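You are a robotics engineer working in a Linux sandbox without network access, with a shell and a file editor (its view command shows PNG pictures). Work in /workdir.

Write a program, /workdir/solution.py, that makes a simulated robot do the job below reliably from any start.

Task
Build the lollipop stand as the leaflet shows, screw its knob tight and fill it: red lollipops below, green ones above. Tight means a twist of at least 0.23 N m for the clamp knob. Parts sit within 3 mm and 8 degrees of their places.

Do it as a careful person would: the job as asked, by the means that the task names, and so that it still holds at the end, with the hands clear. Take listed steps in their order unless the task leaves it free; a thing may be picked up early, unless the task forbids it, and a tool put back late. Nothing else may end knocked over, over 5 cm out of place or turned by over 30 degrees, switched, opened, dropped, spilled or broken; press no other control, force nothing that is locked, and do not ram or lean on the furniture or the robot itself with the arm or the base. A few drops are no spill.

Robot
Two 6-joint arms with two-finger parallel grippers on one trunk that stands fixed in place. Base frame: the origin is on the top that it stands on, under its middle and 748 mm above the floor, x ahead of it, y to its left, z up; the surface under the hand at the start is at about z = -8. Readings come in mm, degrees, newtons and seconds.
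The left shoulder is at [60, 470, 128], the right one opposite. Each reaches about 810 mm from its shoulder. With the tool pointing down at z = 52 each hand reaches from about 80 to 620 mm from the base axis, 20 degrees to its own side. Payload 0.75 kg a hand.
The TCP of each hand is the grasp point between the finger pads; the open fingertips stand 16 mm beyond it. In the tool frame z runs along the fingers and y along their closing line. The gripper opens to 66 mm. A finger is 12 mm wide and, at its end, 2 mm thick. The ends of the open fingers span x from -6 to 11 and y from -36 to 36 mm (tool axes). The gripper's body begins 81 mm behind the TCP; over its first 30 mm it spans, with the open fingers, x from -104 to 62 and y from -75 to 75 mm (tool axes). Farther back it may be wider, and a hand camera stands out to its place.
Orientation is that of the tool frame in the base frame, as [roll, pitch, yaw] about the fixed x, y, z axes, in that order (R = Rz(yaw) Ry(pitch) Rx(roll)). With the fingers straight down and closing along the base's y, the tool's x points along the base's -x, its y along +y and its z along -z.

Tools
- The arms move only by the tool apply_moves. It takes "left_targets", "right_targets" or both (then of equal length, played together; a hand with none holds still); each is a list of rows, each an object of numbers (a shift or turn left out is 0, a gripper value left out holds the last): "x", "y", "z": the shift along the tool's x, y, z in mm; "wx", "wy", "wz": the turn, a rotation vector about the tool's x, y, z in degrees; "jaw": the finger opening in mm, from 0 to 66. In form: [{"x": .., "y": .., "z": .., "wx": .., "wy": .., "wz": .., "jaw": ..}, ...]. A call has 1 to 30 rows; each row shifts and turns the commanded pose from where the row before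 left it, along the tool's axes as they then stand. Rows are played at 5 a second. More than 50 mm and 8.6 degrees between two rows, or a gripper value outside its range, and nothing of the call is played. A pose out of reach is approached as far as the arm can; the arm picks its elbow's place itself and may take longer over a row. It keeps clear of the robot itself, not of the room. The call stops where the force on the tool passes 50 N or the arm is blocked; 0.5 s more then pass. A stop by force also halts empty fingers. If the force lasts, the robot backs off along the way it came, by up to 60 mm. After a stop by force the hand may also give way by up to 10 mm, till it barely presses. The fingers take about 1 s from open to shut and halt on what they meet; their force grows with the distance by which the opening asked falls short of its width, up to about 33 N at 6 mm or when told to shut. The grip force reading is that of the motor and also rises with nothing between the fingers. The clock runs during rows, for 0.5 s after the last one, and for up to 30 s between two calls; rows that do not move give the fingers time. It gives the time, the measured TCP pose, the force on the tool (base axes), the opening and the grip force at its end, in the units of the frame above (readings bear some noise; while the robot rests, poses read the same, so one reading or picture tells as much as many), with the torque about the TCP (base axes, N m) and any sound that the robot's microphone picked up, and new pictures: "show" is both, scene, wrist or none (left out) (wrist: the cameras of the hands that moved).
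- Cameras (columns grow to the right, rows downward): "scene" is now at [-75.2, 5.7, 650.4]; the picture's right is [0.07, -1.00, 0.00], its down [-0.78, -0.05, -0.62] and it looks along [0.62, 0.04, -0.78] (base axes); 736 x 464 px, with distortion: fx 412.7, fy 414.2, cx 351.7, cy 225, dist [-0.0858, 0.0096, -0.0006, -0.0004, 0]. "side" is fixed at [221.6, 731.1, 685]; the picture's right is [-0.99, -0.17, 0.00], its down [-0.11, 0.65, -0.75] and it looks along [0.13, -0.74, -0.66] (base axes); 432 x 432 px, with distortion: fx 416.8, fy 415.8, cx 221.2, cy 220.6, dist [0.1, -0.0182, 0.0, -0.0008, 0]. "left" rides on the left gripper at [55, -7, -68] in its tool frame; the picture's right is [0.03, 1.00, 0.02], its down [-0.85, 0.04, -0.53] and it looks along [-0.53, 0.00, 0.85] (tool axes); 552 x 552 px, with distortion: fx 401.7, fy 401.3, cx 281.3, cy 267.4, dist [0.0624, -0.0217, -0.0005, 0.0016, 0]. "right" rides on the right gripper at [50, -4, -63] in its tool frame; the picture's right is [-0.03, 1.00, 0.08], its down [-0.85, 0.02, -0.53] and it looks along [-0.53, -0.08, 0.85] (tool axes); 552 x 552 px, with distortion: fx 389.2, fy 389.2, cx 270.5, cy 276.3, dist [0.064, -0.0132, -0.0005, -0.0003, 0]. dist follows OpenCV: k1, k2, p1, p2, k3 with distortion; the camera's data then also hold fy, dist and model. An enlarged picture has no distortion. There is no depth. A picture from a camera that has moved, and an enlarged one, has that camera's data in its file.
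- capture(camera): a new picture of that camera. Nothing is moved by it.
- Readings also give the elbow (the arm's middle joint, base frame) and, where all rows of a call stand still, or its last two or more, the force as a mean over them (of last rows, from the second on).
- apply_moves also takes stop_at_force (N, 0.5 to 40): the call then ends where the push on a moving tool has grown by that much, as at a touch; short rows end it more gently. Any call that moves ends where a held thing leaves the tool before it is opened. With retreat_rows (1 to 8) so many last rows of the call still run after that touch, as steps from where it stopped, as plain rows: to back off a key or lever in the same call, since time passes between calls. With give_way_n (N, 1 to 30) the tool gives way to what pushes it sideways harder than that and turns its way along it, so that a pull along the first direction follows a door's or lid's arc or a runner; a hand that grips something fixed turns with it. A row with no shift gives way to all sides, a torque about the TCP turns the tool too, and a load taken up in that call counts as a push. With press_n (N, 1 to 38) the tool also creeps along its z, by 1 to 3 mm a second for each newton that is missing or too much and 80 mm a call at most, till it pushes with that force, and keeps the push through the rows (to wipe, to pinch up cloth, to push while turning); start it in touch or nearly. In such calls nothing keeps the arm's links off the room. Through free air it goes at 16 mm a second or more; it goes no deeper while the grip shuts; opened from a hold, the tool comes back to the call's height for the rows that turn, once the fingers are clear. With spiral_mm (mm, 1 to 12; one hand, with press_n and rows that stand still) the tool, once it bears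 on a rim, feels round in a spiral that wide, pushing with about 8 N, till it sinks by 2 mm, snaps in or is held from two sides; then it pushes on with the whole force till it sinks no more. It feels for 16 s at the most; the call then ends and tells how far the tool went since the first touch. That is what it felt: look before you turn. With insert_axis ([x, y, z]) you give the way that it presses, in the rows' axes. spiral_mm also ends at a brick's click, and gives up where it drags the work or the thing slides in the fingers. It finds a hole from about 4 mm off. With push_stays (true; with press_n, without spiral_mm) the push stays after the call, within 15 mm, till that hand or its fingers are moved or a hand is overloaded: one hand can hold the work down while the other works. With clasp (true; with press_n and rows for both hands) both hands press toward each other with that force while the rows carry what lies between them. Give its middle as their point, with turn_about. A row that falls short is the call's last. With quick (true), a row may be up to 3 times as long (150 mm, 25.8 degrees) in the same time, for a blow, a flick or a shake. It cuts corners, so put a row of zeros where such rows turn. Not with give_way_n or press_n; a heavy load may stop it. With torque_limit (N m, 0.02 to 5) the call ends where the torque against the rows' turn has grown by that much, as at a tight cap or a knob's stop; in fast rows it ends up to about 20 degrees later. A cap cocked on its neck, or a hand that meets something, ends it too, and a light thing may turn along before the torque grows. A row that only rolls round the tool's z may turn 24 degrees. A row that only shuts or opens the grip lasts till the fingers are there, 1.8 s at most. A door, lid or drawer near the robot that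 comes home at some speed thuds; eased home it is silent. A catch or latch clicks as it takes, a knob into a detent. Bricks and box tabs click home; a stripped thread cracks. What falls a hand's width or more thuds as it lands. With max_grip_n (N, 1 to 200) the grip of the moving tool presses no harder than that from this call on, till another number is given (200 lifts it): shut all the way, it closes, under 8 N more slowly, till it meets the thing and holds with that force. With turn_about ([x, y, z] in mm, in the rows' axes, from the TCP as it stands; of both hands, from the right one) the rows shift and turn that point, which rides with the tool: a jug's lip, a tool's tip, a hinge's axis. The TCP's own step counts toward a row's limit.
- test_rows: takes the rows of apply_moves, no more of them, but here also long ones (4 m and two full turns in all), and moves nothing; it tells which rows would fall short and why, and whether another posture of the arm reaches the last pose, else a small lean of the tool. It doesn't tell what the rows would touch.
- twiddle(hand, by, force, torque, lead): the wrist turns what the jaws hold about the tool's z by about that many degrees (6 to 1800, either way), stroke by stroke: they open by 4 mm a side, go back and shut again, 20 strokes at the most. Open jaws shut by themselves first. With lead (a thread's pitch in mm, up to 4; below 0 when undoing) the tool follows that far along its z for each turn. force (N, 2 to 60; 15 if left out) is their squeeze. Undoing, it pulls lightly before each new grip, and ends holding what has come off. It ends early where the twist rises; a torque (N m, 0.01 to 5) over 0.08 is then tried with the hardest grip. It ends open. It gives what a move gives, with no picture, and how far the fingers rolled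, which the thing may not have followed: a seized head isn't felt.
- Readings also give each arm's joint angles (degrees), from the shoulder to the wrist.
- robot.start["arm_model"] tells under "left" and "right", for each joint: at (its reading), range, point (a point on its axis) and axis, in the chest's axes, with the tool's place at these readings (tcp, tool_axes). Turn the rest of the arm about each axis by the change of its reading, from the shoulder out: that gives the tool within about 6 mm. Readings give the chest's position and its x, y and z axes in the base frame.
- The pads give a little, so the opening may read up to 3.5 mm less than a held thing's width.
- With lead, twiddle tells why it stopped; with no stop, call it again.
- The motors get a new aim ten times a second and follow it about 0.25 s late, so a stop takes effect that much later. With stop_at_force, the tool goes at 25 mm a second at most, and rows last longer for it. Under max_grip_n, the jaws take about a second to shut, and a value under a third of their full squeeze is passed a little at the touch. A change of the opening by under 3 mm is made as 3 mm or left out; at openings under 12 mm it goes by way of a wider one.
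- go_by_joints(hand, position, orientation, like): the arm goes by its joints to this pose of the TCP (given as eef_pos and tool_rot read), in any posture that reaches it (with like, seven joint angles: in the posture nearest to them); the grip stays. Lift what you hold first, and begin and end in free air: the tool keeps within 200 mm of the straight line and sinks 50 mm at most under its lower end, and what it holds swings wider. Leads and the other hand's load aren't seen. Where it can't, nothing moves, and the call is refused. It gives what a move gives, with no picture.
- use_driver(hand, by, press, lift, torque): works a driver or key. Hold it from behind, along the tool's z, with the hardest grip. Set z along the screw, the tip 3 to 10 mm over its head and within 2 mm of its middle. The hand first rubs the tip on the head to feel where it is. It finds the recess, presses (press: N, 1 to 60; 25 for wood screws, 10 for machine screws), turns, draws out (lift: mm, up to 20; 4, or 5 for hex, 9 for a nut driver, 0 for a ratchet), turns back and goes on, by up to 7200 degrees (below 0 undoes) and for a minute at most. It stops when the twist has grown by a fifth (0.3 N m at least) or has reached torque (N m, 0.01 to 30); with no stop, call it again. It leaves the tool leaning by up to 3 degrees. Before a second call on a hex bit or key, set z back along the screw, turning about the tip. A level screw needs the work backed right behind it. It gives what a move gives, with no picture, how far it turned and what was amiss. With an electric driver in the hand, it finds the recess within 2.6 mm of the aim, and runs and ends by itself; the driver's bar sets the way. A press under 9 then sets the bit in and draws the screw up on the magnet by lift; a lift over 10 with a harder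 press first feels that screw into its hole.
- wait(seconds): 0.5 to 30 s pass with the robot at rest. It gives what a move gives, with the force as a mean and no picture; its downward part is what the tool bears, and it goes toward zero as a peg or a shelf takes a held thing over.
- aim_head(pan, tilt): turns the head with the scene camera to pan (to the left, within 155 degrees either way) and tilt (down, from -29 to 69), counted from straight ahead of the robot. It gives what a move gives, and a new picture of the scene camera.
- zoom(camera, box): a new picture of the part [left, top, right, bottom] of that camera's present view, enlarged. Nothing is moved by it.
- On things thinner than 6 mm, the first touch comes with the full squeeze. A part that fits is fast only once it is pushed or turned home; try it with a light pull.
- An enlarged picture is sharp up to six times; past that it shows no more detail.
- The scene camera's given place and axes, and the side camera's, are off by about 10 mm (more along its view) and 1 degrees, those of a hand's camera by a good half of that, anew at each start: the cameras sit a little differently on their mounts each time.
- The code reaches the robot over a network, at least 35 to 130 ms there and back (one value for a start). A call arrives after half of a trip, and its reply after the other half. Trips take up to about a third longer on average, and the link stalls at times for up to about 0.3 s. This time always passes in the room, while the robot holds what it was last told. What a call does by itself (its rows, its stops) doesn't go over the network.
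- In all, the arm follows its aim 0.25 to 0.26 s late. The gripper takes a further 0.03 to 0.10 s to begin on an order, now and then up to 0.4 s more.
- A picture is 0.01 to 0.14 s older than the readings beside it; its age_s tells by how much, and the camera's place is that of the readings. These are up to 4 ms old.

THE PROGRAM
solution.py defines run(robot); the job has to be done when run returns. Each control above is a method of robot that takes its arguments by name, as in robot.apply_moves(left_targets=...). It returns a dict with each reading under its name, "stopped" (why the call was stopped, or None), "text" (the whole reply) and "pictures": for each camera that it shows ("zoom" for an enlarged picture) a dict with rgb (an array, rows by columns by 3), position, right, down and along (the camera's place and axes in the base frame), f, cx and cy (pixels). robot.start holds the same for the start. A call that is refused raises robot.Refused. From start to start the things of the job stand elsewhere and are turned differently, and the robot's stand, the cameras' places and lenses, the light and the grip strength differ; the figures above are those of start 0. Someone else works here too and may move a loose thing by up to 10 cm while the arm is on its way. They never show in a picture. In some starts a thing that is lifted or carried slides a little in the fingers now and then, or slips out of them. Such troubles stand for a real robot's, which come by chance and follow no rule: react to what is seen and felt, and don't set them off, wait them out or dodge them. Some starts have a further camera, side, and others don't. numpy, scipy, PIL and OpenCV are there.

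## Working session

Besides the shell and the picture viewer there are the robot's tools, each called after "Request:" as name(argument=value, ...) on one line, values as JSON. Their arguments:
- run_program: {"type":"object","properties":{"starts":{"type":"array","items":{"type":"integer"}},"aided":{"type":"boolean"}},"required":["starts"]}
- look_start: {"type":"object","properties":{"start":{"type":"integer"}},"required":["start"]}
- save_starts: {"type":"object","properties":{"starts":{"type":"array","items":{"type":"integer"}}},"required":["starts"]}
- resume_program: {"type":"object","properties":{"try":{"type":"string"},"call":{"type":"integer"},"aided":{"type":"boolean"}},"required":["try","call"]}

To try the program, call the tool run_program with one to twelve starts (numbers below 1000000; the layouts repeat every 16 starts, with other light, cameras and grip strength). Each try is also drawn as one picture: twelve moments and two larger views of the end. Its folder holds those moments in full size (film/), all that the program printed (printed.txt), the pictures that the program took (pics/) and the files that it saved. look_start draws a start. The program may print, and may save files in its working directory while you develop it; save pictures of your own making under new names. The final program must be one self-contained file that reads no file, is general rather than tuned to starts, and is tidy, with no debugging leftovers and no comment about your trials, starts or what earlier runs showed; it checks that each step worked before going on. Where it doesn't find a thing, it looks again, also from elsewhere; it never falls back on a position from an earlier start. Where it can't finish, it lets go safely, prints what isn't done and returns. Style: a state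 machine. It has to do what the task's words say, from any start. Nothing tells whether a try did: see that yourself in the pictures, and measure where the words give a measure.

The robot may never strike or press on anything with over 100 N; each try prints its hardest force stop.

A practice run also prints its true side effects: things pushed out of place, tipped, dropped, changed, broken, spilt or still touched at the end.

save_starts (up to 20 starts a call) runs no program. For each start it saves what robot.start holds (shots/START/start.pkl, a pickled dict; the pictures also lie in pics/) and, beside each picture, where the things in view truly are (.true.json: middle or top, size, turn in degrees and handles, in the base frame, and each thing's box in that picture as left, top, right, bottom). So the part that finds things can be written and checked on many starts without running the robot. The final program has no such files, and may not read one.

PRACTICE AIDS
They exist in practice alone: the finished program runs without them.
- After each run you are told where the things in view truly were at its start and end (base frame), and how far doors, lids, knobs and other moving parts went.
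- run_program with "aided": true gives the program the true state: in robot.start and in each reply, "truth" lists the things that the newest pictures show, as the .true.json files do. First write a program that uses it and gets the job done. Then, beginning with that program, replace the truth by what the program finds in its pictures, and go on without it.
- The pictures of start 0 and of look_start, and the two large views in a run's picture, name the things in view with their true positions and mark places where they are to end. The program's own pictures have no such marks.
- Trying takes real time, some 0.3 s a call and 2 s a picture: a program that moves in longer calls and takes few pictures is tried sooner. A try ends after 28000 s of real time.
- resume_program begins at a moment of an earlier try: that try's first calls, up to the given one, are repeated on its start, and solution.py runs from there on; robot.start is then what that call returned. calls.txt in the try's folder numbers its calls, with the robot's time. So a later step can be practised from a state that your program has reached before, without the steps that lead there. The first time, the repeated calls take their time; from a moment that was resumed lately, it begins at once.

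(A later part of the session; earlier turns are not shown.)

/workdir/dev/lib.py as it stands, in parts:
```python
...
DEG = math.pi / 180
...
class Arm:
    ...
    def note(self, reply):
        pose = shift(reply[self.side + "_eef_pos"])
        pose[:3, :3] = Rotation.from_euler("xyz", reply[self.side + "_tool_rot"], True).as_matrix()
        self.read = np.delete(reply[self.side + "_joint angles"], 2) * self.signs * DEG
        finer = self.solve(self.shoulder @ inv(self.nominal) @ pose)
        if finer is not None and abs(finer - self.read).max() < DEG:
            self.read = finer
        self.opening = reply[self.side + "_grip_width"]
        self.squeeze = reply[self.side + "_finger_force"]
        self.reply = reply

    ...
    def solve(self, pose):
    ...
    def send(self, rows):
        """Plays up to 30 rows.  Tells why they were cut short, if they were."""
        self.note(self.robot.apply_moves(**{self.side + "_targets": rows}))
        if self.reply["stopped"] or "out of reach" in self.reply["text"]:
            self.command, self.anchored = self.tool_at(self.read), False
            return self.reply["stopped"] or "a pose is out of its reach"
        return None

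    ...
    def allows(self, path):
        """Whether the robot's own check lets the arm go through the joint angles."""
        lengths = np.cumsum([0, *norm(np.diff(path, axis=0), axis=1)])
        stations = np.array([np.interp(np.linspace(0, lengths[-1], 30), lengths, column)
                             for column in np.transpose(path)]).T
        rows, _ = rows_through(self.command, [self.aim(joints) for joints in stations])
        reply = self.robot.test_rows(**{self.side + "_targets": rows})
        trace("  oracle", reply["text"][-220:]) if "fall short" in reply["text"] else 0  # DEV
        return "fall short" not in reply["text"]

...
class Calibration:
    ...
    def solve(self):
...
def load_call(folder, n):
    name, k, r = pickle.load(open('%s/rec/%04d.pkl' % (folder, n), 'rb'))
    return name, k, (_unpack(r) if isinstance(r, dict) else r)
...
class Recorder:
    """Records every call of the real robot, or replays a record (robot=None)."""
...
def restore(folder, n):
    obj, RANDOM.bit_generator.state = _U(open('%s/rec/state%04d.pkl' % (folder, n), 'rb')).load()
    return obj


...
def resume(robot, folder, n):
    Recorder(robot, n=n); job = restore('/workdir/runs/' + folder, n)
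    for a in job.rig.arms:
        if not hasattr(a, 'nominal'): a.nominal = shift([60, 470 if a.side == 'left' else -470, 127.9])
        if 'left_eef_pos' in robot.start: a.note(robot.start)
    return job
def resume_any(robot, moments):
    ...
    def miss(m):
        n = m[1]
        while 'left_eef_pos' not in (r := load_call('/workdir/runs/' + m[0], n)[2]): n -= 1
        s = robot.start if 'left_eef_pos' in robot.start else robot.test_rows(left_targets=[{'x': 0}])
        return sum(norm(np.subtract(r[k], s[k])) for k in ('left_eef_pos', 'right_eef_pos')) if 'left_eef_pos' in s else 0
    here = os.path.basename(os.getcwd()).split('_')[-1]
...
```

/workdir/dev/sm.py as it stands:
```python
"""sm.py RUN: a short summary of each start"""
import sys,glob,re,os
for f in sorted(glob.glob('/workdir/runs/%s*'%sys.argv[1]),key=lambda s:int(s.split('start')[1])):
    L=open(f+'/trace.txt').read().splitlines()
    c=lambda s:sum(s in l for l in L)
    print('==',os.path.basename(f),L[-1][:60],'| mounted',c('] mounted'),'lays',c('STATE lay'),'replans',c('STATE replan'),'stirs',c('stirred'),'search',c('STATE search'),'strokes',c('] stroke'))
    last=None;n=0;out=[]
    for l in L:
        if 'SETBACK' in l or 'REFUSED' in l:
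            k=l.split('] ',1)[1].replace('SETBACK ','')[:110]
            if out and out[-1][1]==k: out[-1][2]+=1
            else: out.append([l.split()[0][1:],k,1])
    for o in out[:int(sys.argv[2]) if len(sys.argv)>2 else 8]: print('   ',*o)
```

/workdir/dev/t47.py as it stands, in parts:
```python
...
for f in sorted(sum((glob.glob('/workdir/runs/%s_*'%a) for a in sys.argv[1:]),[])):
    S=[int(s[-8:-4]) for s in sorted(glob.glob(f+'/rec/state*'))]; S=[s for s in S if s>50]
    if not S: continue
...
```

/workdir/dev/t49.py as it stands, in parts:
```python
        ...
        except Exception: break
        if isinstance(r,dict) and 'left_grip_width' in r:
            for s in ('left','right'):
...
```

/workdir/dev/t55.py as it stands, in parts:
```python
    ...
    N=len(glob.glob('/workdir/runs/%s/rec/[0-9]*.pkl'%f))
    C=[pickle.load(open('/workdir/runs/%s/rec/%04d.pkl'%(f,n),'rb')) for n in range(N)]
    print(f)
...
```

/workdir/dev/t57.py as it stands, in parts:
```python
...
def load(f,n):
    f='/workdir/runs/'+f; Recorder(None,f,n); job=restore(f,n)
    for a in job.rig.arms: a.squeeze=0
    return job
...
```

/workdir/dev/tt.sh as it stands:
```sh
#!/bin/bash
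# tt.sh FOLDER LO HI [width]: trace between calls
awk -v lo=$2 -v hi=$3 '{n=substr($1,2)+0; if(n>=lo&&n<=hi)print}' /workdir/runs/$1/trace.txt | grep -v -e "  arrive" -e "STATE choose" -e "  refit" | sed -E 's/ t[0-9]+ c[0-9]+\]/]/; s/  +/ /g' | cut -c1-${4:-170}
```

Request:
run_program(starts=[119,162,15,166,179,163,174,148], aided=true)

```text
start 119: the program ran to its end; ended at 2201 s after 1404 calls; force stops 0; side effects: ls red broken; picture: runs/067_start119/film.png
truly, at the start (base frame, mm): large tier middle [157.0, 258.0, 9.0], turned 68.0 degrees; small tier middle [284.0, -103.0, 9.0], turned -99.0 degrees; spacer sleeve middle [307.0, -244.0, 16.0], turned 158.0 degrees; red lollipop middle [404.0, 244.0, 22.0], turned -49.0 degrees; green lollipop middle [359.0, 86.0, 3.0], turned 37.0 degrees; green lollipop middle [369.0, 479.0, 3.0], turned -77.0 degrees; red lollipop middle [464.0, 319.0, 3.0], turned -117.0 degrees; green lollipop middle [86.0, -43.0, 3.0], turned 24.0 degrees; red lollipop middle [371.0, 66.0, 9.0], turned -73.0 degrees; green lollipop middle [392.0, -253.0, 3.0], turned 154.0 degrees; red lollipop middle [263.0, -352.0, 3.0], turned -124.0 degrees; clamp knob middle [193.0, -109.0, 9.0], turned 174.0 degrees; lollipop stand foot middle [277.0, 44.0, 74.0], turned -124.0 degrees; lollipop holder middle [415.0, -163.0, 18.0], turned -70.0 degrees; lollipop holder middle [374.0, 254.0, 14.0], turned -85.0 degrees; leaflet middle [634.0, 155.0, 133.0], turned -81.0 degrees
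truly, at the end (base frame, mm): large tier middle [277.0, 45.0, 50.0], turned 58.0 degrees; small tier middle [277.0, 45.0, 123.0], turned 57.0 degrees; spacer sleeve middle [277.0, 46.0, 87.0], turned 23.0 degrees; red lollipop middle [408.0, 209.0, -1.0], turned 3.0 degrees; green lollipop middle [283.0, 193.0, 3.0], turned -6.0 degrees; green lollipop middle [369.0, 479.0, 3.0], turned -77.0 degrees; red lollipop middle [263.0, 111.0, 85.0], turned -162.0 degrees; green lollipop middle [92.0, -173.0, 3.0], turned -119.0 degrees; red lollipop middle [342.0, 60.0, 85.0], turned 99.0 degrees; green lollipop middle [392.0, -253.0, 3.0], turned 154.0 degrees; red lollipop middle [292.0, -19.0, 85.0], turned 35.0 degrees; clamp knob middle [277.0, 45.0, 151.0], turned -101.0 degrees; lollipop holder middle [371.0, 253.0, 14.0], turned -85.0 degrees
The knob is tight with a twist of 0.38 N m.
Setback in pick: the fingers did not close on the red
Setback in pick: the left hand does not get to its place
Setback in pick: the left hand does not get to its place
Setback in plan: no hand can take the red where it lies
Setback in pick: the left hand does not get to its place
Setback in plan: no hand can take the red where it lies
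Setback in plan: no hand can take the red where it lies
Setback in plan: no hand can take the red where it lies
Setback in plan: no hand can take the red where it lies
Setback in plan: no hand can take the red where it lies
Setback in plan: no hand can take the red where it lies
Setback in plan: no hand can take the red where it lies
Setback in plan: no hand can take the red where it lies
Setback in plan: no hand can take the red where it lies
Not done: red, green, green, green, green

start 162: the program ran to its end; ended at 2120 s after 1431 calls; force stops 0; side effects: none; picture: runs/067_start162/film.png
truly, at the start (base frame, mm): large tier middle [182.0, 131.0, 12.0], turned 129.0 degrees; small tier middle [255.0, -385.0, 12.0], turned -47.0 degrees; spacer sleeve middle [501.0, -366.0, 19.0], turned -92.0 degrees; red lollipop middle [494.0, 165.0, 6.0], turned -38.0 degrees; green lollipop middle [406.0, -46.0, 6.0], turned 27.0 degrees; green lollipop middle [329.0, 47.0, 6.0], turned 69.0 degrees; red lollipop middle [454.0, 124.0, 6.0], turned -59.0 degrees; green lollipop middle [122.0, -100.0, 6.0], turned -139.0 degrees; red lollipop middle [416.0, -297.0, 6.0], turned -108.0 degrees; green lollipop middle [134.0, -284.0, 6.0], turned 78.0 degrees; red lollipop middle [240.0, -240.0, 6.0], turned -150.0 degrees; clamp knob middle [131.0, -308.0, 12.0], turned -178.0 degrees; lollipop holder middle [386.0, 101.0, 20.0], turned -62.0 degrees; lollipop stand foot middle [276.0, -119.0, 78.0], turned -87.0 degrees; lollipop holder middle [371.0, -335.0, 16.0], turned -80.0 degrees; leaflet middle [627.0, -94.0, 122.0], turned -76.0 degrees
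truly, at the end (base frame, mm): large tier middle [275.0, -119.0, 54.0], turned -177.0 degrees; small tier middle [275.0, -119.0, 127.0], turned -88.0 degrees; spacer sleeve middle [275.0, -119.0, 90.0], turned -95.0 degrees; red lollipop middle [322.0, -68.0, 89.0], turned -122.0 degrees; green lollipop middle [238.0, -119.0, 163.0], turned -76.0 degrees; green lollipop middle [275.0, -158.0, 163.0], turned -24.0 degrees; red lollipop middle [224.0, -70.0, 89.0], turned -76.0 degrees; green lollipop middle [314.0, -119.0, 163.0], turned -15.0 degrees; red lollipop middle [327.0, -164.0, 89.0], turned 104.0 degrees; green lollipop middle [275.0, -78.0, 163.0], turned 56.0 degrees; red lollipop middle [229.0, -169.0, 89.0], turned 14.0 degrees; clamp knob middle [276.0, -118.0, 157.0], turned 175.0 degrees; lollipop holder middle [371.0, -335.0, 16.0], turned -80.0 degrees
The knob is tight with a twist of 0.38 N m.
The stand is built, tight and filled.

start 15: the program ran to its end; ended at 1440 s after 1189 calls; force stops 0; side effects: none; picture: runs/067_start15/film.png
truly, at the start (base frame, mm): large tier middle [200.0, 268.0, 5.0], turned 4.0 degrees; small tier middle [161.0, -309.0, 5.0], turned 132.0 degrees; spacer sleeve middle [336.0, -159.0, 11.0], turned 108.0 degrees; red lollipop middle [363.0, 407.0, -1.0], turned -32.0 degrees; green lollipop middle [272.0, 424.0, -1.0], turned -100.0 degrees; green lollipop middle [480.0, 32.0, 3.0], turned -99.0 degrees; red lollipop middle [145.0, 111.0, -1.0], turned -161.0 degrees; green lollipop middle [464.0, -189.0, -1.0], turned 43.0 degrees; red lollipop middle [497.0, -97.0, -1.0], turned 139.0 degrees; green lollipop middle [164.0, -204.0, -1.0], turned -71.0 degrees; red lollipop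 middle [462.0, 151.0, -1.0], turned -47.0 degrees; clamp knob middle [226.0, -61.0, 5.0], turned 134.0 degrees; lollipop holder middle [404.0, 298.0, 12.0], turned -76.0 degrees; lollipop stand foot middle [287.0, 93.0, 66.0], turned -132.0 degrees; lollipop holder middle [390.0, -100.0, 9.0], turned -85.0 degrees; leaflet middle [646.0, 156.0, 126.0], turned -79.0 degrees
truly, at the end (base frame, mm): large tier middle [289.0, 92.0, 43.0], turned -133.0 degrees; small tier middle [289.0, 92.0, 111.0], turned 47.0 degrees; spacer sleeve middle [289.0, 93.0, 77.0], turned -40.0 degrees; red lollipop middle [225.0, 90.0, 76.0], turned 26.0 degrees; green lollipop middle [272.0, 424.0, -1.0], turned -100.0 degrees; green lollipop middle [480.0, 32.0, 3.0], turned -99.0 degrees; red lollipop middle [287.0, 155.0, 76.0], turned 60.0 degrees; green lollipop middle [464.0, -189.0, -1.0], turned 43.0 degrees; red lollipop middle [497.0, -97.0, -1.0], turned 139.0 degrees; green lollipop middle [164.0, -204.0, -1.0], turned -71.0 degrees; red lollipop middle [354.0, 94.0, 76.0], turned -44.0 degrees; clamp knob middle [289.0, 92.0, 138.0], turned -115.0 degrees; lollipop holder middle [390.0, -100.0, 9.0], turned -85.0 degrees; leaflet middle [646.0, 156.0, 126.0], turned -79.0 degrees; lollipop holder middle [406.0, 298.0, 12.0], turned -77.0 degrees; lollipop stand foot middle [289.0, 92.0, 66.0], turned -134.0 degrees
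The knob has slid in the fingers.
The knob is tight with a twist of 0.41 N m.
Setback in inspect: no free way for the right arm
Setback in inspect: no free way for the right arm
Setback in look: no free way for the right arm
Setback in look: no free way for the right arm
Setback in look: no free way for the right arm
Setback in look: no free way for the right arm
Setback in look: no free way for the right arm
Setback in look: no free way for the right arm
Setback in look: no free way for the right arm
Setback in look: no free way for the right arm
Setback in look: no free way for the right arm
Setback in look: no free way for the right arm
Setback in look: no free way for the right arm
Setback in look: no free way for the right arm
Setback in look: no free way for the right arm
Setback in clearing the hands: no free way for the right arm
Setback in clearing the hands: no free way for the right arm
Setback in clearing the hands: no free way for the right arm
Setback in clearing the hands: no free way for the right arm
Not done: red, green, green, green, green

start 166: the program ran to its end; ended at 2057 s after 1413 calls; force stops 0; side effects: none; picture: runs/067_start166/film.png
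truly, at the start (base frame, mm): large tier middle [233.0, 160.0, 8.0], turned 170.0 degrees; small tier middle [204.0, -205.0, 8.0], turned 130.0 degrees; spacer sleeve middle [359.0, -303.0, 14.0], turned 18.0 degrees; red lollipop middle [505.0, 265.0, 2.0], turned -97.0 degrees; green lollipop middle [408.0, 185.0, 6.0], turned 12.0 degrees; green lollipop middle [196.0, -9.0, 2.0], turned -134.0 degrees; red lollipop middle [429.0, 67.0, 2.0], turned -43.0 degrees; green lollipop middle [557.0, -262.0, 2.0], turned 80.0 degrees; red lollipop middle [120.0, -5.0, 2.0], turned -4.0 degrees; green lollipop middle [405.0, -64.0, 2.0], turned -34.0 degrees; red lollipop middle [288.0, -303.0, 2.0], turned 174.0 degrees; clamp knob middle [371.0, -438.0, 8.0], turned -94.0 degrees; lollipop stand foot middle [329.0, -78.0, 66.0], turned -128.0 degrees; lollipop holder middle [400.0, 97.0, 15.0], turned -156.0 degrees; lollipop holder middle [432.0, -268.0, 12.0], turned -83.0 degrees; leaflet middle [689.0, -52.0, 136.0], turned -87.0 degrees
truly, at the end (base frame, mm): large tier middle [329.0, -78.0, 45.0], turned -125.0 degrees; small tier middle [329.0, -78.0, 109.0], turned 141.0 degrees; spacer sleeve middle [329.0, -78.0, 77.0], turned 70.0 degrees; red lollipop middle [318.0, -19.0, 76.0], turned 139.0 degrees; green lollipop middle [351.0, -53.0, 140.0], turned -38.0 degrees; green lollipop middle [308.0, -103.0, 140.0], turned -95.0 degrees; red lollipop middle [341.0, -138.0, 76.0], turned 1.0 degrees; green lollipop middle [303.0, -55.0, 140.0], turned -75.0 degrees; red lollipop middle [388.0, -69.0, 76.0], turned 95.0 degrees; green lollipop middle [356.0, -100.0, 140.0], turned 151.0 degrees; red lollipop middle [268.0, -87.0, 76.0], turned -131.0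 degrees; clamp knob middle [329.0, -78.0, 135.0], turned -165.0 degrees; lollipop holder middle [432.0, -268.0, 12.0], turned -83.0 degrees
The knob is tight with a twist of 0.41 N m.
The stand is built, tight and filled.

start 179: the program ran to its end; ended at 2343 s after 1454 calls; force stops 0; side effects: none; picture: runs/067_start179/film.png
truly, at the start (base frame, mm): large tier middle [135.0, 247.0, 8.0], turned -16.0 degrees; small tier middle [233.0, -121.0, 8.0], turned -7.0 degrees; spacer sleeve middle [93.0, -101.0, 14.0], turned 22.0 degrees; red lollipop middle [433.0, 370.0, 2.0], turned 16.0 degrees; green lollipop middle [112.0, 58.0, 2.0], turned 149.0 degrees; green lollipop middle [356.0, 167.0, 2.0], turned 53.0 degrees; red lollipop middle [331.0, -19.0, 2.0], turned 113.0 degrees; green lollipop middle [249.0, -309.0, 2.0], turned -153.0 degrees; red lollipop middle [485.0, 156.0, 2.0], turned -1.0 degrees; green lollipop middle [478.0, -309.0, 2.0], turned -53.0 degrees; red lollipop middle [214.0, -388.0, 6.0], turned 180.0 degrees; clamp knob middle [397.0, -91.0, 8.0], turned -134.0 degrees; lollipop holder middle [335.0, -171.0, 12.0], turned -86.0 degrees; lollipop stand foot middle [237.0, 30.0, 67.0], turned -42.0 degrees; lollipop holder middle [361.0, 257.0, 12.0], turned -69.0 degrees; leaflet middle [594.0, 57.0, 120.0], turned -86.0 degrees
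truly, at the end (base frame, mm): large tier middle [233.0, 28.0, 45.0], turned -129.0 degrees; small tier middle [233.0, 28.0, 112.0], turned 46.0 degrees; spacer sleeve middle [234.0, 28.0, 78.0], turned 73.0 degrees; red lollipop middle [294.0, 35.0, 77.0], turned 74.0 degrees; green lollipop middle [208.0, 3.0, 143.0], turned 145.0 degrees; green lollipop middle [260.0, 4.0, 143.0], turned 99.0 degrees; red lollipop middle [226.0, 89.0, 77.0], turned -116.0 degrees; green lollipop middle [256.0, 54.0, 143.0], turned -7.0 degrees; red lollipop middle [171.0, 22.0, 77.0], turned 111.0 degrees; green lollipop middle [207.0, 51.0, 143.0], turned 171.0 degrees; red lollipop middle [238.0, -33.0, 77.0], turned 28.0 degrees; clamp knob middle [233.0, 28.0, 138.0], turned 113.0 degrees; lollipop holder middle [361.0, 257.0, 12.0], turned -69.0 degrees
The knob is tight with a twist of 0.38 N m.
Setback in insert: the right fingers no longer feel the green
The green has slipped out of the fingers.
The stand is built, tight and filled.

start 163: the program ran to its end; ended at 2332 s after 1531 calls; force stops 1, the hardest at 60 N; side effects: none; picture: runs/067_start163/film.png
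truly, at the start (base frame, mm): large tier middle [135.0, 247.0, 8.0], turned -16.0 degrees; small tier middle [233.0, -121.0, 8.0], turned -7.0 degrees; spacer sleeve middle [93.0, -101.0, 14.0], turned 22.0 degrees; red lollipop middle [392.0, 321.0, 2.0], turned 33.0 degrees; green lollipop middle [110.0, 56.0, 2.0], turned 149.0 degrees; green lollipop middle [359.0, 204.0, 9.0], turned 115.0 degrees; red lollipop middle [331.0, 5.0, 2.0], turned -107.0 degrees; green lollipop middle [251.0, -306.0, 2.0], turned -153.0 degrees; red lollipop middle [425.0, 81.0, 2.0], turned -92.0 degrees; green lollipop middle [373.0, -307.0, 2.0], turned -117.0 degrees; red lollipop middle [171.0, -382.0, 6.0], turned 163.0 degrees; clamp knob middle [397.0, -91.0, 8.0], turned -134.0 degrees; lollipop stand foot middle [237.0, 30.0, 67.0], turned -42.0 degrees; lollipop holder middle [335.0, -171.0, 12.0], turned -86.0 degrees; lollipop holder middle [361.0, 257.0, 12.0], turned -69.0 degrees; leaflet middle [594.0, 57.0, 120.0], turned -86.0 degrees
truly, at the end (base frame, mm): large tier middle [231.0, 26.0, 45.0], turned -48.0 degrees; small tier middle [231.0, 26.0, 112.0], turned 129.0 degrees; spacer sleeve middle [231.0, 25.0, 78.0], turned 155.0 degrees; red lollipop middle [229.0, -37.0, 77.0], turned -75.0 degrees; green lollipop middle [208.0, 54.0, 143.0], turned 57.0 degrees; green lollipop middle [254.0, 0.0, 143.0], turned 84.0 degrees; red lollipop middle [295.0, 23.0, 77.0], turned 151.0 degrees; green lollipop middle [203.0, 3.0, 143.0], turned 75.0 degrees; red lollipop middle [233.0, 88.0, 77.0], turned 90.0 degrees; green lollipop middle [258.0, 47.0, 143.0], turned -96.0 degrees; red lollipop middle [171.0, 29.0, 77.0], turned -133.0 degrees; clamp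 knob middle [231.0, 26.0, 138.0], turned -146.0 degrees; lollipop holder middle [361.0, 257.0, 12.0], turned -69.0 degrees
The knob is tight with a twist of 0.38 N m.
Setback in pick: the fingers did not close on the red
The stand is built, tight and filled.

start 174: the program ran to its end; ended at 2239 s after 1430 calls; force stops 1, the hardest at 50 N; side effects: none; picture: runs/067_start174/film.png
truly, at the start (base frame, mm): large tier middle [152.0, 193.0, 5.0], turned 151.0 degrees; small tier middle [182.0, -217.0, 5.0], turned -100.0 degrees; spacer sleeve middle [451.0, -361.0, 12.0], turned 25.0 degrees; red lollipop middle [261.0, 169.0, 4.0], turned 90.0 degrees; green lollipop middle [477.0, 78.0, 0.0], turned 99.0 degrees; green lollipop middle [335.0, 138.0, 0.0], turned -17.0 degrees; red lollipop middle [316.0, -109.0, 0.0], turned -48.0 degrees; green lollipop middle [466.0, 14.0, 0.0], turned -131.0 degrees; red lollipop middle [431.0, -76.0, 0.0], turned 88.0 degrees; green lollipop middle [568.0, -154.0, 0.0], turned -161.0 degrees; red lollipop middle [265.0, -398.0, 0.0], turned -95.0 degrees; clamp knob middle [494.0, -71.0, 5.0], turned -64.0 degrees; lollipop holder middle [393.0, -211.0, 10.0], turned -84.0 degrees; lollipop stand foot middle [297.0, 3.0, 65.0], turned -131.0 degrees; lollipop holder middle [405.0, 218.0, 10.0], turned -94.0 degrees; leaflet middle [659.0, -42.0, 131.0], turned -79.0 degrees
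truly, at the end (base frame, mm): large tier middle [297.0, 1.0, 43.0], turned 141.0 degrees; small tier middle [297.0, 1.0, 110.0], turned -133.0 degrees; spacer sleeve middle [296.0, 1.0, 77.0], turned 79.0 degrees; red lollipop middle [234.0, -5.0, 76.0], turned 31.0 degrees; green lollipop middle [271.0, 25.0, 142.0], turned -106.0 degrees; green lollipop middle [321.0, 27.0, 142.0], turned -165.0 degrees; red lollipop middle [360.0, 8.0, 76.0], turned 109.0 degrees; green lollipop middle [274.0, -25.0, 142.0], turned 44.0 degrees; red lollipop middle [290.0, 62.0, 76.0], turned -80.0 degrees; green lollipop middle [575.0, -152.0, 0.0], turned -151.0 degrees; red lollipop middle [303.0, -60.0, 76.0], turned 63.0 degrees; clamp knob middle [297.0, 1.0, 137.0], turned 25.0 degrees; lollipop holder middle [393.0, -211.0, 10.0], turned -84.0 degrees
The knob is tight with a twist of 0.40 N m.
Setback in drag: the right arm stopped: stopped in row 8 (right hand): the force on the tool passed its limit at 50 N (the readings are from after the stop); the commanded pose is now the measured one
Setback in plan: no hand can take the green where it lies
Setback in plan: no hand can take the green where it lies
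Setback in plan: no hand can take the green where it lies
Setback in plan: no hand can take the green where it lies
Setback in plan: no hand can take the green where it lies
Setback in plan: no hand can take the green where it lies
Setback in plan: no hand can take the green where it lies
Setback in plan: no hand can take the green where it lies
Not done: green

start 148: the program ran to its end; ended at 1700 s after 1314 calls; force stops 0; side effects: ls red broken; ls green is still touched; picture: runs/067_start148/film.png
truly, at the start (base frame, mm): large tier middle [117.0, 250.0, 11.0], turned -70.0 degrees; small tier middle [212.0, -92.0, 11.0], turned 152.0 degrees; spacer sleeve middle [438.0, -171.0, 18.0], turned -178.0 degrees; red lollipop middle [433.0, 347.0, 17.0], turned -50.0 degrees; green lollipop middle [505.0, 139.0, 19.0], turned 18.0 degrees; green lollipop middle [391.0, 230.0, 40.0], turned 139.0 degrees; red lollipop middle [489.0, 364.0, 6.0], turned -25.0 degrees; green lollipop middle [404.0, 112.0, 6.0], turned -178.0 degrees; red lollipop middle [494.0, 90.0, 6.0], turned 169.0 degrees; green lollipop middle [285.0, -307.0, 6.0], turned -37.0 degrees; red lollipop middle [474.0, -75.0, 6.0], turned -37.0 degrees; clamp knob middle [196.0, -290.0, 11.0], turned 78.0 degrees; lollipop stand foot middle [285.0, 59.0, 74.0], turned -79.0 degrees; lollipop holder middle [374.0, -149.0, 16.0], turned -92.0 degrees; lollipop holder middle [417.0, 262.0, 19.0], turned -77.0 degrees; leaflet middle [634.0, -51.0, 140.0], turned -83.0 degrees
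truly, at the end (base frame, mm): large tier middle [287.0, 60.0, 51.0], turned 9.0 degrees; small tier middle [287.0, 60.0, 120.0], turned 100.0 degrees; spacer sleeve middle [287.0, 60.0, 86.0], turned 88.0 degrees; red lollipop middle [251.0, 4.0, 84.0], turned -86.0 degrees; green lollipop middle [291.0, 484.0, 330.0], turned -106.0 degrees; green lollipop middle [270.0, 219.0, 6.0], turned -87.0 degrees; red lollipop middle [235.0, 96.0, 84.0], turned -161.0 degrees; green lollipop middle [404.0, 112.0, 6.0], turned -178.0 degrees; red lollipop middle [327.0, 113.0, 84.0], turned 103.0 degrees; green lollipop middle [286.0, -307.0, 6.0], turned -36.0 degrees; red lollipop middle [341.0, 20.0, 84.0], turned -177.0 degrees; clamp knob middle [286.0, 59.0, 148.0], turned -43.0 degrees; leaflet middle [635.0, -51.0, 140.0], turned -83.0 degrees; lollipop holder middle [374.0, -149.0, 16.0], turned -92.0 degrees; lollipop stand foot middle [286.0, 59.0, 74.0], turned -80.0 degrees; lollipop holder middle [417.0, 262.0, 19.0], turned -77.0 degrees
The knob is tight with a twist of 0.37 N m.
Setback in pick: the fingers did not close on the red
Setback in pick: the fingers did not close on the green
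Setback in replan: no free way for the right arm
Setback in look: no free way for the right arm
Setback in look: no free way for the right arm
Setback in look: no free way for the right arm
Setback in look: no free way for the right arm
Setback in look: no free way for the right arm
Setback in look: no free way for the right arm
Setback in look: no free way for the right arm
Setback in look: no free way for the right arm
Setback in look: no free way for the right arm
Setback in look: no free way for the right arm
Setback in look: no free way for the right arm
Setback in look: no free way for the right arm
Setback in clearing the hands: no free way for the right arm
Setback in clearing the hands: no free way for the right arm
Setback in clearing the hands: no free way for the right arm
Setback in clearing the hands: no free way for the right arm
Not done: green, green, green, green
```

```bash
cd /workdir/dev; python3 sm.py 067 4 | cut -c1-170; ./tt.sh 067_start15 790 2000 260 | grep -v "STATE\|stand \[" | awk '!s[substr($0,index($0,"]"),60)]++' | tail -12; ./tt.sh 067_start148 900 2000 260 | grep -v "stand \[" | awk '/no free way/{c++} c<1' | tail -22
```

```text
== 067_start15 [1189 t1414 c122]   oracle right hand would fall short: row  | mounted 7 lays 1 replans 1 stirs 1 search 0 strokes 7
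    965 no free way for the right arm  15
== 067_start119 [1404 t2201 c256] STATE give_up | mounted 7 lays 4 replans 1 stirs 0 search 0 strokes 7
    1033 the fingers did not close on the red  1
    1062 the left hand does not get to its place  2
    1186 no hand can take the red where it lies  1
    1210 the left hand does not get to its place  1
== 067_start148 [1314 t1667 c147]   oracle right hand would fall short: row  | mounted 8 lays 2 replans 1 stirs 0 search 0 strokes 6
    734 the fingers did not close on the red  1
    1001 the fingers did not close on the green  1
    1120 no free way for the right arm  13
== 067_start162 [1431 t2120 c191] STATE finish | mounted 12 lays 3 replans 2 stirs 0 search 0 strokes 5
== 067_start163 [1531 t2332 c234] STATE finish | mounted 12 lays 3 replans 0 stirs 2 search 0 strokes 7
    905 the fingers did not close on the red  1
== 067_start166 [1413 t2056 c180] STATE finish | mounted 12 lays 2 replans 0 stirs 1 search 0 strokes 8
== 067_start174 [1430 t2239 c233] STATE give_up | mounted 11 lays 2 replans 0 stirs 0 search 0 strokes 7
    1256 the right arm stopped: stopped in row 8 (right hand): the force on the tool passed its limit at 50 N (the read 1
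    1342 no hand can take the green where it lies  8
== 067_start179 [1454 t2342 c214] STATE finish | mounted 12 lays 2 replans 0 stirs 2 search 0 strokes 7
    1326 the right fingers no longer feel the green  1
[950] view right 1 0.90
[953] view right 2 0.73
[954] oracle uld fall short: row 29, 30 (row 29: the arm is stretched; short by 3.0 mm and 4.0 degrees; no clear posture reaches the last pose from here; it does with the tool turned by [9.0, -12.0, -3.0] degrees about the base axes)
[956] oracle would fall short: row 30 (row 30: the arm is stretched; short by 22.0 mm and 1.0 degrees; no clear posture reaches the last pose from here; it does with the tool turned by [9.0, -12.0, -3.0] degrees about the base axes)
[961] oracle ld fall short: row 29, 30 (row 29: the arm is stretched; short by 7.0 mm and 10.0 degrees; no clear posture reaches the last pose from here; it does with the tool turned by [9.0, -12.0, -3.0] degrees about the base axes)
[965] SETBACK no free way for the right arm 
[970] view right 1 0.72
[973] view right 1 0.98
[974] oracle right hand would fall short: row 1 (row 1: the arm is stretched; short by 13.0 mm and 1.0 degrees; another posture of the arm reaches the last pose)
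[1004] oracle right hand would fall short: row 1, 2, 3, 4 (row 1: the arm is stretched; short by 13.0 mm and 1.0 degrees; another posture of the arm reaches the last pose)
[1007] oracle right hand would fall short: row 1, 2, 3 (row 1: the arm is stretched; short by 13.0 mm and 1.0 degrees; another posture of the arm reaches the last pose)
[1020] oracle right hand would fall short: row 1, 2, 3, 4, 5 (row 1: the arm is stretched; short by 13.0 mm and 1.0 degrees; another posture of the arm reaches the last pose)
[1073] inspect green [490.39 166.58 9.07] [-0.32 0.01 0.74] [-0.44 0.85 -0.28] 0.49 77.55 3 0.66
[1073] STATE plan
[1073] plan green takes 8 direct 1.18 tried 2.50 ('left', (1.17), array([490., 167., 9.]), array([ 0.2 , -0.38, -0.9 ])) ('left', (0.0), array([321., 68., 181.]), array([-0.76, -0.64, -0.16])) axis [-0.94 -0.31 -0.16] width 24.14 way [ 0. 0. 50.]
[1073] STATE pick
[1080] spot [-0.07 0.69 0. ] 0.55
[1097] grip 24.60 24.14 2.50
[1098] STATE aim
[1105] view right 1 0.91
[1108] measured [-1.69 -0.74 -2.14] [0.13 0.3 0.95] 2 0.48
[1108] STATE replan
[1109] oracle right hand would fall short: row 1 (row 1: the arm is stretched; short by 5.0 mm and 1.0 degrees; another posture of the arm reaches the last pose)
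[1110] oracle right hand would fall short: row 1 (row 1: the arm is stretched; short by 5.0 mm and 1.0 degrees; another posture of the arm reaches the last pose)
[1111] oracle right hand would fall short: row 1 (row 1: the arm is stretched; short by 5.0 mm and 1.0 degrees; another posture of the arm reaches the last pose)
[1112] oracle right hand would fall short: row 1 (row 1: the arm is stretched; short by 5.0 mm and 1.0 degrees; another posture of the arm reaches the last pose)
[1113] oracle right hand would fall short: row 1 (row 1: the arm is stretched; short by 5.0 mm and 1.0 degrees; another posture of the arm reaches the last pose)
[1114] oracle right hand would fall short: row 1 (row 1: the arm is stretched; short by 5.0 mm and 1.0 degrees; another posture of the arm reaches the last pose)
[1115] oracle right hand would fall short: row 1 (row 1: the arm is stretched; short by 5.0 mm and 1.0 degrees; another posture of the arm reaches the last pose)
[1116] oracle right hand would fall short: row 1 (row 1: the arm is stretched; short by 5.0 mm and 1.0 degrees; another posture of the arm reaches the last pose)
[1117] oracle right hand would fall short: row 1 (row 1: the arm is stretched; short by 5.0 mm and 1.0 degrees; another posture of the arm reaches the last pose)
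[1118] oracle right hand would fall short: row 1 (row 1: the arm is stretched; short by 5.0 mm and 1.0 degrees; another posture of the arm reaches the last pose)
[1119] oracle right hand would fall short: row 1 (row 1: the arm is stretched; short by 5.0 mm and 1.0 degrees; another posture of the arm reaches the last pose)
[1120] oracle right hand would fall short: row 1 (row 1: the arm is stretched; short by 5.0 mm and 1.0 degrees; another posture of the arm reaches the last pose)
```

```bash
cd /workdir/dev; export OMP_NUM_THREADS=1; cat > t58.py <<'E'
from lib import *
for f,lo,hi in (('067_start15',950,975),('067_start148',1104,1110)):
    f='/workdir/runs/'+f
    for n in range(lo,hi):
        nm,k,r=load_call(f,n)
        if 'right_eef_pos' in r: print(n,nm,r['right_eef_pos'],r['right_joint angles'],r['stopped'],'reach' in r['text'])
        elif nm=='test_rows': print(n,nm,r['text'][-150:].replace('\n',' '))
for f,n in (('067_start15',1004-19),('067_start148',1108)):
    import glob
    f='/workdir/runs/'+f; n=min((int(x[-8:-4]) for x in glob.glob(f+'/rec/state*')),key=lambda m:abs(m-n)); Recorder(None,f,n); job=restore(f,n); a=job.rig.arms[1]
    print(n,'read',a.read/DEG,'cmd',a.solve(a.command)/DEG if a.solve(a.command) is not None else None,'err',a.error/DEG,a.anchored)
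E
python3 t58.py | cut -c1-210
```

```text
951 test_rows every row is in reach
952 apply_moves [540.6, -192.4, 148.9] [23.7, 31.9, 0.0, 61.4, 18.6, 74.4, -135.2] None False
954 test_rows  mm and 4.0 degrees; no clear posture reaches the last pose from here; it does with the tool turned by [9.0, -12.0, -3.0] degrees about the base axes)
955 test_rows  mm and 5.0 degrees; no clear posture reaches the last pose from here; it does with the tool turned by [9.0, -12.0, -3.0] degrees about the base axes)
956 test_rows  mm and 1.0 degrees; no clear posture reaches the last pose from here; it does with the tool turned by [9.0, -12.0, -3.0] degrees about the base axes)
957 test_rows  mm and 1.0 degrees; no clear posture reaches the last pose from here; it does with the tool turned by [9.0, -12.0, -3.0] degrees about the base axes)
958 test_rows  mm and 7.0 degrees; no clear posture reaches the last pose from here; it does with the tool turned by [9.0, -12.0, -3.0] degrees about the base axes)
959 test_rows  mm and 0.0 degrees; no clear posture reaches the last pose from here; it does with the tool turned by [9.0, -12.0, -3.0] degrees about the base axes)
960 test_rows  mm and 0.0 degrees; no clear posture reaches the last pose from here; it does with the tool turned by [9.0, -12.0, -3.0] degrees about the base axes)
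961 test_rows mm and 10.0 degrees; no clear posture reaches the last pose from here; it does with the tool turned by [9.0, -12.0, -3.0] degrees about the base axes)
962 test_rows  mm and 1.0 degrees; no clear posture reaches the last pose from here; it does with the tool turned by [9.0, -12.0, -3.0] degrees about the base axes)
963 test_rows  mm and 1.0 degrees; no clear posture reaches the last pose from here; it does with the tool turned by [9.0, -12.0, -3.0] degrees about the base axes)
964 test_rows  mm and 5.0 degrees; no clear posture reaches the last pose from here; it does with the tool turned by [9.0, -12.0, -3.0] degrees about the base axes)
965 test_rows  mm and 0.0 degrees; no clear posture reaches the last pose from here; it does with the tool turned by [9.0, -12.0, -3.0] degrees about the base axes)
966 test_rows every row is in reach
967 apply_moves [321.2, -473.7, 358.4] [1.0, -23.4, 0.0, 89.0, -2.5, 99.1, 2.2] None False
971 test_rows every row is in reach
972 apply_moves [586.7, -113.2, 160.1] [23.6, 58.5, 0.0, 15.8, 35.7, 88.2, 145.8] None False
974 test_rows right hand would fall short: row 1 (row 1: the arm is stretched; short by 13.0 mm and 1.0 degrees; another posture of the arm reaches the last pose)
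1106 test_rows every row is in reach
1107 apply_moves [446.2, -89.0, 213.2] [26.9, 59.5, 0.0, 15.3, 65.6, 115.0, -39.7] None False
1109 test_rows right hand would fall short: row 1 (row 1: the arm is stretched; short by 5.0 mm and 1.0 degrees; another posture of the arm reaches the last pose)
985 read [ 23.6  58.5  15.8  35.7  88.2 145.8] cmd [ 24.04  49.39  31.81  36.53  81.85 141.18] err [-0.54 -0.28  0.48  2.29  0.12 -1.32] True
1108 read [ 26.9  59.5  15.3  65.6 115.  -39.7] cmd [ 26.38  52.15  25.84  63.18 112.56 -45.11] err [-0.01  0.32 -0.13  0.74 -0.81  2.01] True
```

```bash
cd /workdir/dev; export OMP_NUM_THREADS=1; cat > t46.py <<'E'
import sys
from lib import *
f,side,lo,hi=sys.argv[1:5]; out=[]; last=None
for n in range(int(lo),int(hi)+1):
    nm,k,r=pickle.load(open('/workdir/runs/%s/rec/%04d.pkl'%(f,n),'rb'))
    if isinstance(r,dict) and 'left_grip_width' in r and side+'_targets' in k:
        row=k[side+'_targets'][0]; p=np.array(r[side+'_eef_pos'])
        t=min((t for t in r.get('truth') or [] if t['name'][-8:]=='lollipop'),key=lambda t:norm(t['centre']-p),default=None); t=t and (t['centre'],t['yaw'])
        s='%s>%.1f/%.1f%s'%(round(row['jaw'],1) if 'jaw' in row else '\n%d mv %s F%s '%(n,r[side+'_eef_pos'],r[side+'_force']),r[side+'_grip_width'],r[side+'_finger_force'],'!' if r['stopped'] else '')
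        if t!=last and (last is None or t is None or norm(np.subtract(t[0],last[0]))>1.5): s+=' T%s'%(t and np.array(t[0]).astype(int)); last=t
        out.append(s+(' '+r['heard'] if r.get('heard') else ''))
print(' '.join(out))
E
./tt.sh 067_start119 985 1034 300 | grep "plan\|inspect red\|spot\|grip"; python3 t46.py 067_start119 left 995 1035; ./tt.sh 067_start148 680 735 300 | grep "plan\|inspect red\|spot\|grip"; python3 t46.py 067_start148 left 690 736;  python3 t46.py 067_start148 right 690 736
```

```text
[987] inspect red [418.45 266.2 10.34] [-0.03 0.47 2.43] [ 0.68 0.6 -0.43] 0.98 26.28 3 0.62
[987] STATE plan
[987] plan red takes 2 direct 0.15 tried 0 ('left', (0.15), array([418., 266., 10.]), array([-0.24, -0.55, -0.8 ])) ('left', (0.0), array([255., 112., 115.]), array([-0.02, -0.99, -0.16])) axis [-0.94 -0.31 -0.16] width 25.16 way [ 0. 0. 50.]
[993] spot [ 0.29 -1.19 0. ] 0.63
[1032] grip 17.40 25.16 0.10

995 mv [414.2, 265.2, -0.7] F[1.0, 2.9, 8.7] >33.9/0.0 T[411 217  -1] 
996 mv [413.8, 268.6, 6.5] F[-0.7, 0.1, -5.8] >34.3/0.0 
997 mv [413.6, 262.8, 1.0] F[-2.9, 0.8, 3.0] >34.3/0.0 
998 mv [418.7, 272.9, 9.3] F[0.1, -0.7, -5.7] >34.3/0.0 
999 mv [418.6, 266.9, 5.1] F[-2.2, 0.9, 3.5] >34.3/0.0 30.2>30.3/0.2 28.1>27.3/0.1 32.3>32.2/0.1 29.2>29.2/0.1 27.0>26.3/0.2 T[410 215  -1] 31.3>31.3/0.0 28.3>28.3/0.0 26.1>25.4/0.1 30.4>30.3/0.1 27.3>27.3/0.0 25.1>24.3/0.0 29.3>29.2/0.1 26.2>26.3/0.1 24.1>23.3/0.1 28.3>28.3/0.0 25.3>25.4/0.0 23.2>22.4/0.0 T[411 214   2] 27.4>27.4/0.0 T[411 213  -1] 24.4>24.4/0.1 22.2>21.4/0.1 26.4>26.4/0.1 23.4>23.4/0.2 21.2>20.4/0.1 25.4>25.4/0.1 22.4>22.4/0.0 20.2>19.4/0.0 24.4>24.4/0.1 21.4>21.4/0.2 19.2>18.5/0.0 T[411 211  -1] 23.5>23.4/0.0 20.4>20.4/0.0 18.2>17.4/0.2 18.4>17.4/0.1 34.2>34.5/0.0 
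1034 mv [423.9, 283.5, 25.0] F[-0.6, -0.4, -6.6] >34.5/0.0 T[464 319   3]
[706] inspect red [454.67 365.92 9.02] [-1.32 -0.36 0.57] [ 0.8 0.56 -0.18] 2.01 25.46 3 0.67
[706] STATE plan
[706] plan red takes 1 direct 0.14 tried 0 ('left', (0.14), array([455., 366., 9.]), array([-0.47, -0.33, -0.82])) ('left', (0.0), array([323., 115., 111.]), array([-0.7 , -0.58, -0.41])) axis [-0.91 -0. -0.41] width 24.62 way [ 0. 0. 50.]
[710] spot [-0. 0.23 0. ] 0.71
[733] grip 19.10 24.62 1.20

691 mv [225.4, 137.4, 397.0] F[0.6, -9.9, 5.6] >42.1/0.1 T[341  20  84] 
692 mv [333.5, 125.4, 168.2] F[1.9, -1.3, 3.6] >42.1/0.1 
695 mv [310.8, 471.5, 358.3] F[1.2, 0.0, -5.9] >42.1/0.1 T[433 347  17] 
702 mv [481.2, 405.9, 98.0] F[-13.1, -0.4, -1.0] >42.1/0.1 T[489 364   6] 
705 mv [362.1, 443.7, 137.6] F[7.1, 4.3, -1.6] >42.1/0.1 T[433 347  17] 42.6>42.1/0.1 
709 mv [488.0, 383.9, 64.5] F[-13.8, -0.1, -0.1] >42.1/0.1 T[489 364   6] 
711 mv [468.9, 369.9, 29.4] F[13.9, -1.1, -3.0] >42.1/0.0 
712 mv [461.5, 366.8, 20.0] F[11.9, -0.7, -2.7] >42.1/0.1 29.6>30.1/0.0 27.9>27.1/0.1 32.1>32.2/0.1 29.2>29.2/0.1 27.0>26.0/0.0 31.0>31.1/0.1 28.1>28.1/0.0 25.9>25.3/0.1 30.3>30.1/0.0 27.1>27.1/0.1 24.9>24.6/1.3 29.6>29.7/0.1 26.7>26.7/0.1 24.5>24.4/2.0! 29.4>29.2/0.1 26.2>26.2/0.1 24.0>24.2/2.2! 29.2>29.2/0.1 26.2>26.0/0.5 23.8>17.9/13.2! 18.9>19.1/1.2 42.6>42.1/0.1 
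735 mv [466.9, 372.0, 34.2] F[-4.0, 0.2, -3.1] >42.1/0.1

697 mv [307.2, -471.6, 358.2] F[5.7, 0.5, 4.6] >43.0/0.1 T[ 285 -307    6]
```

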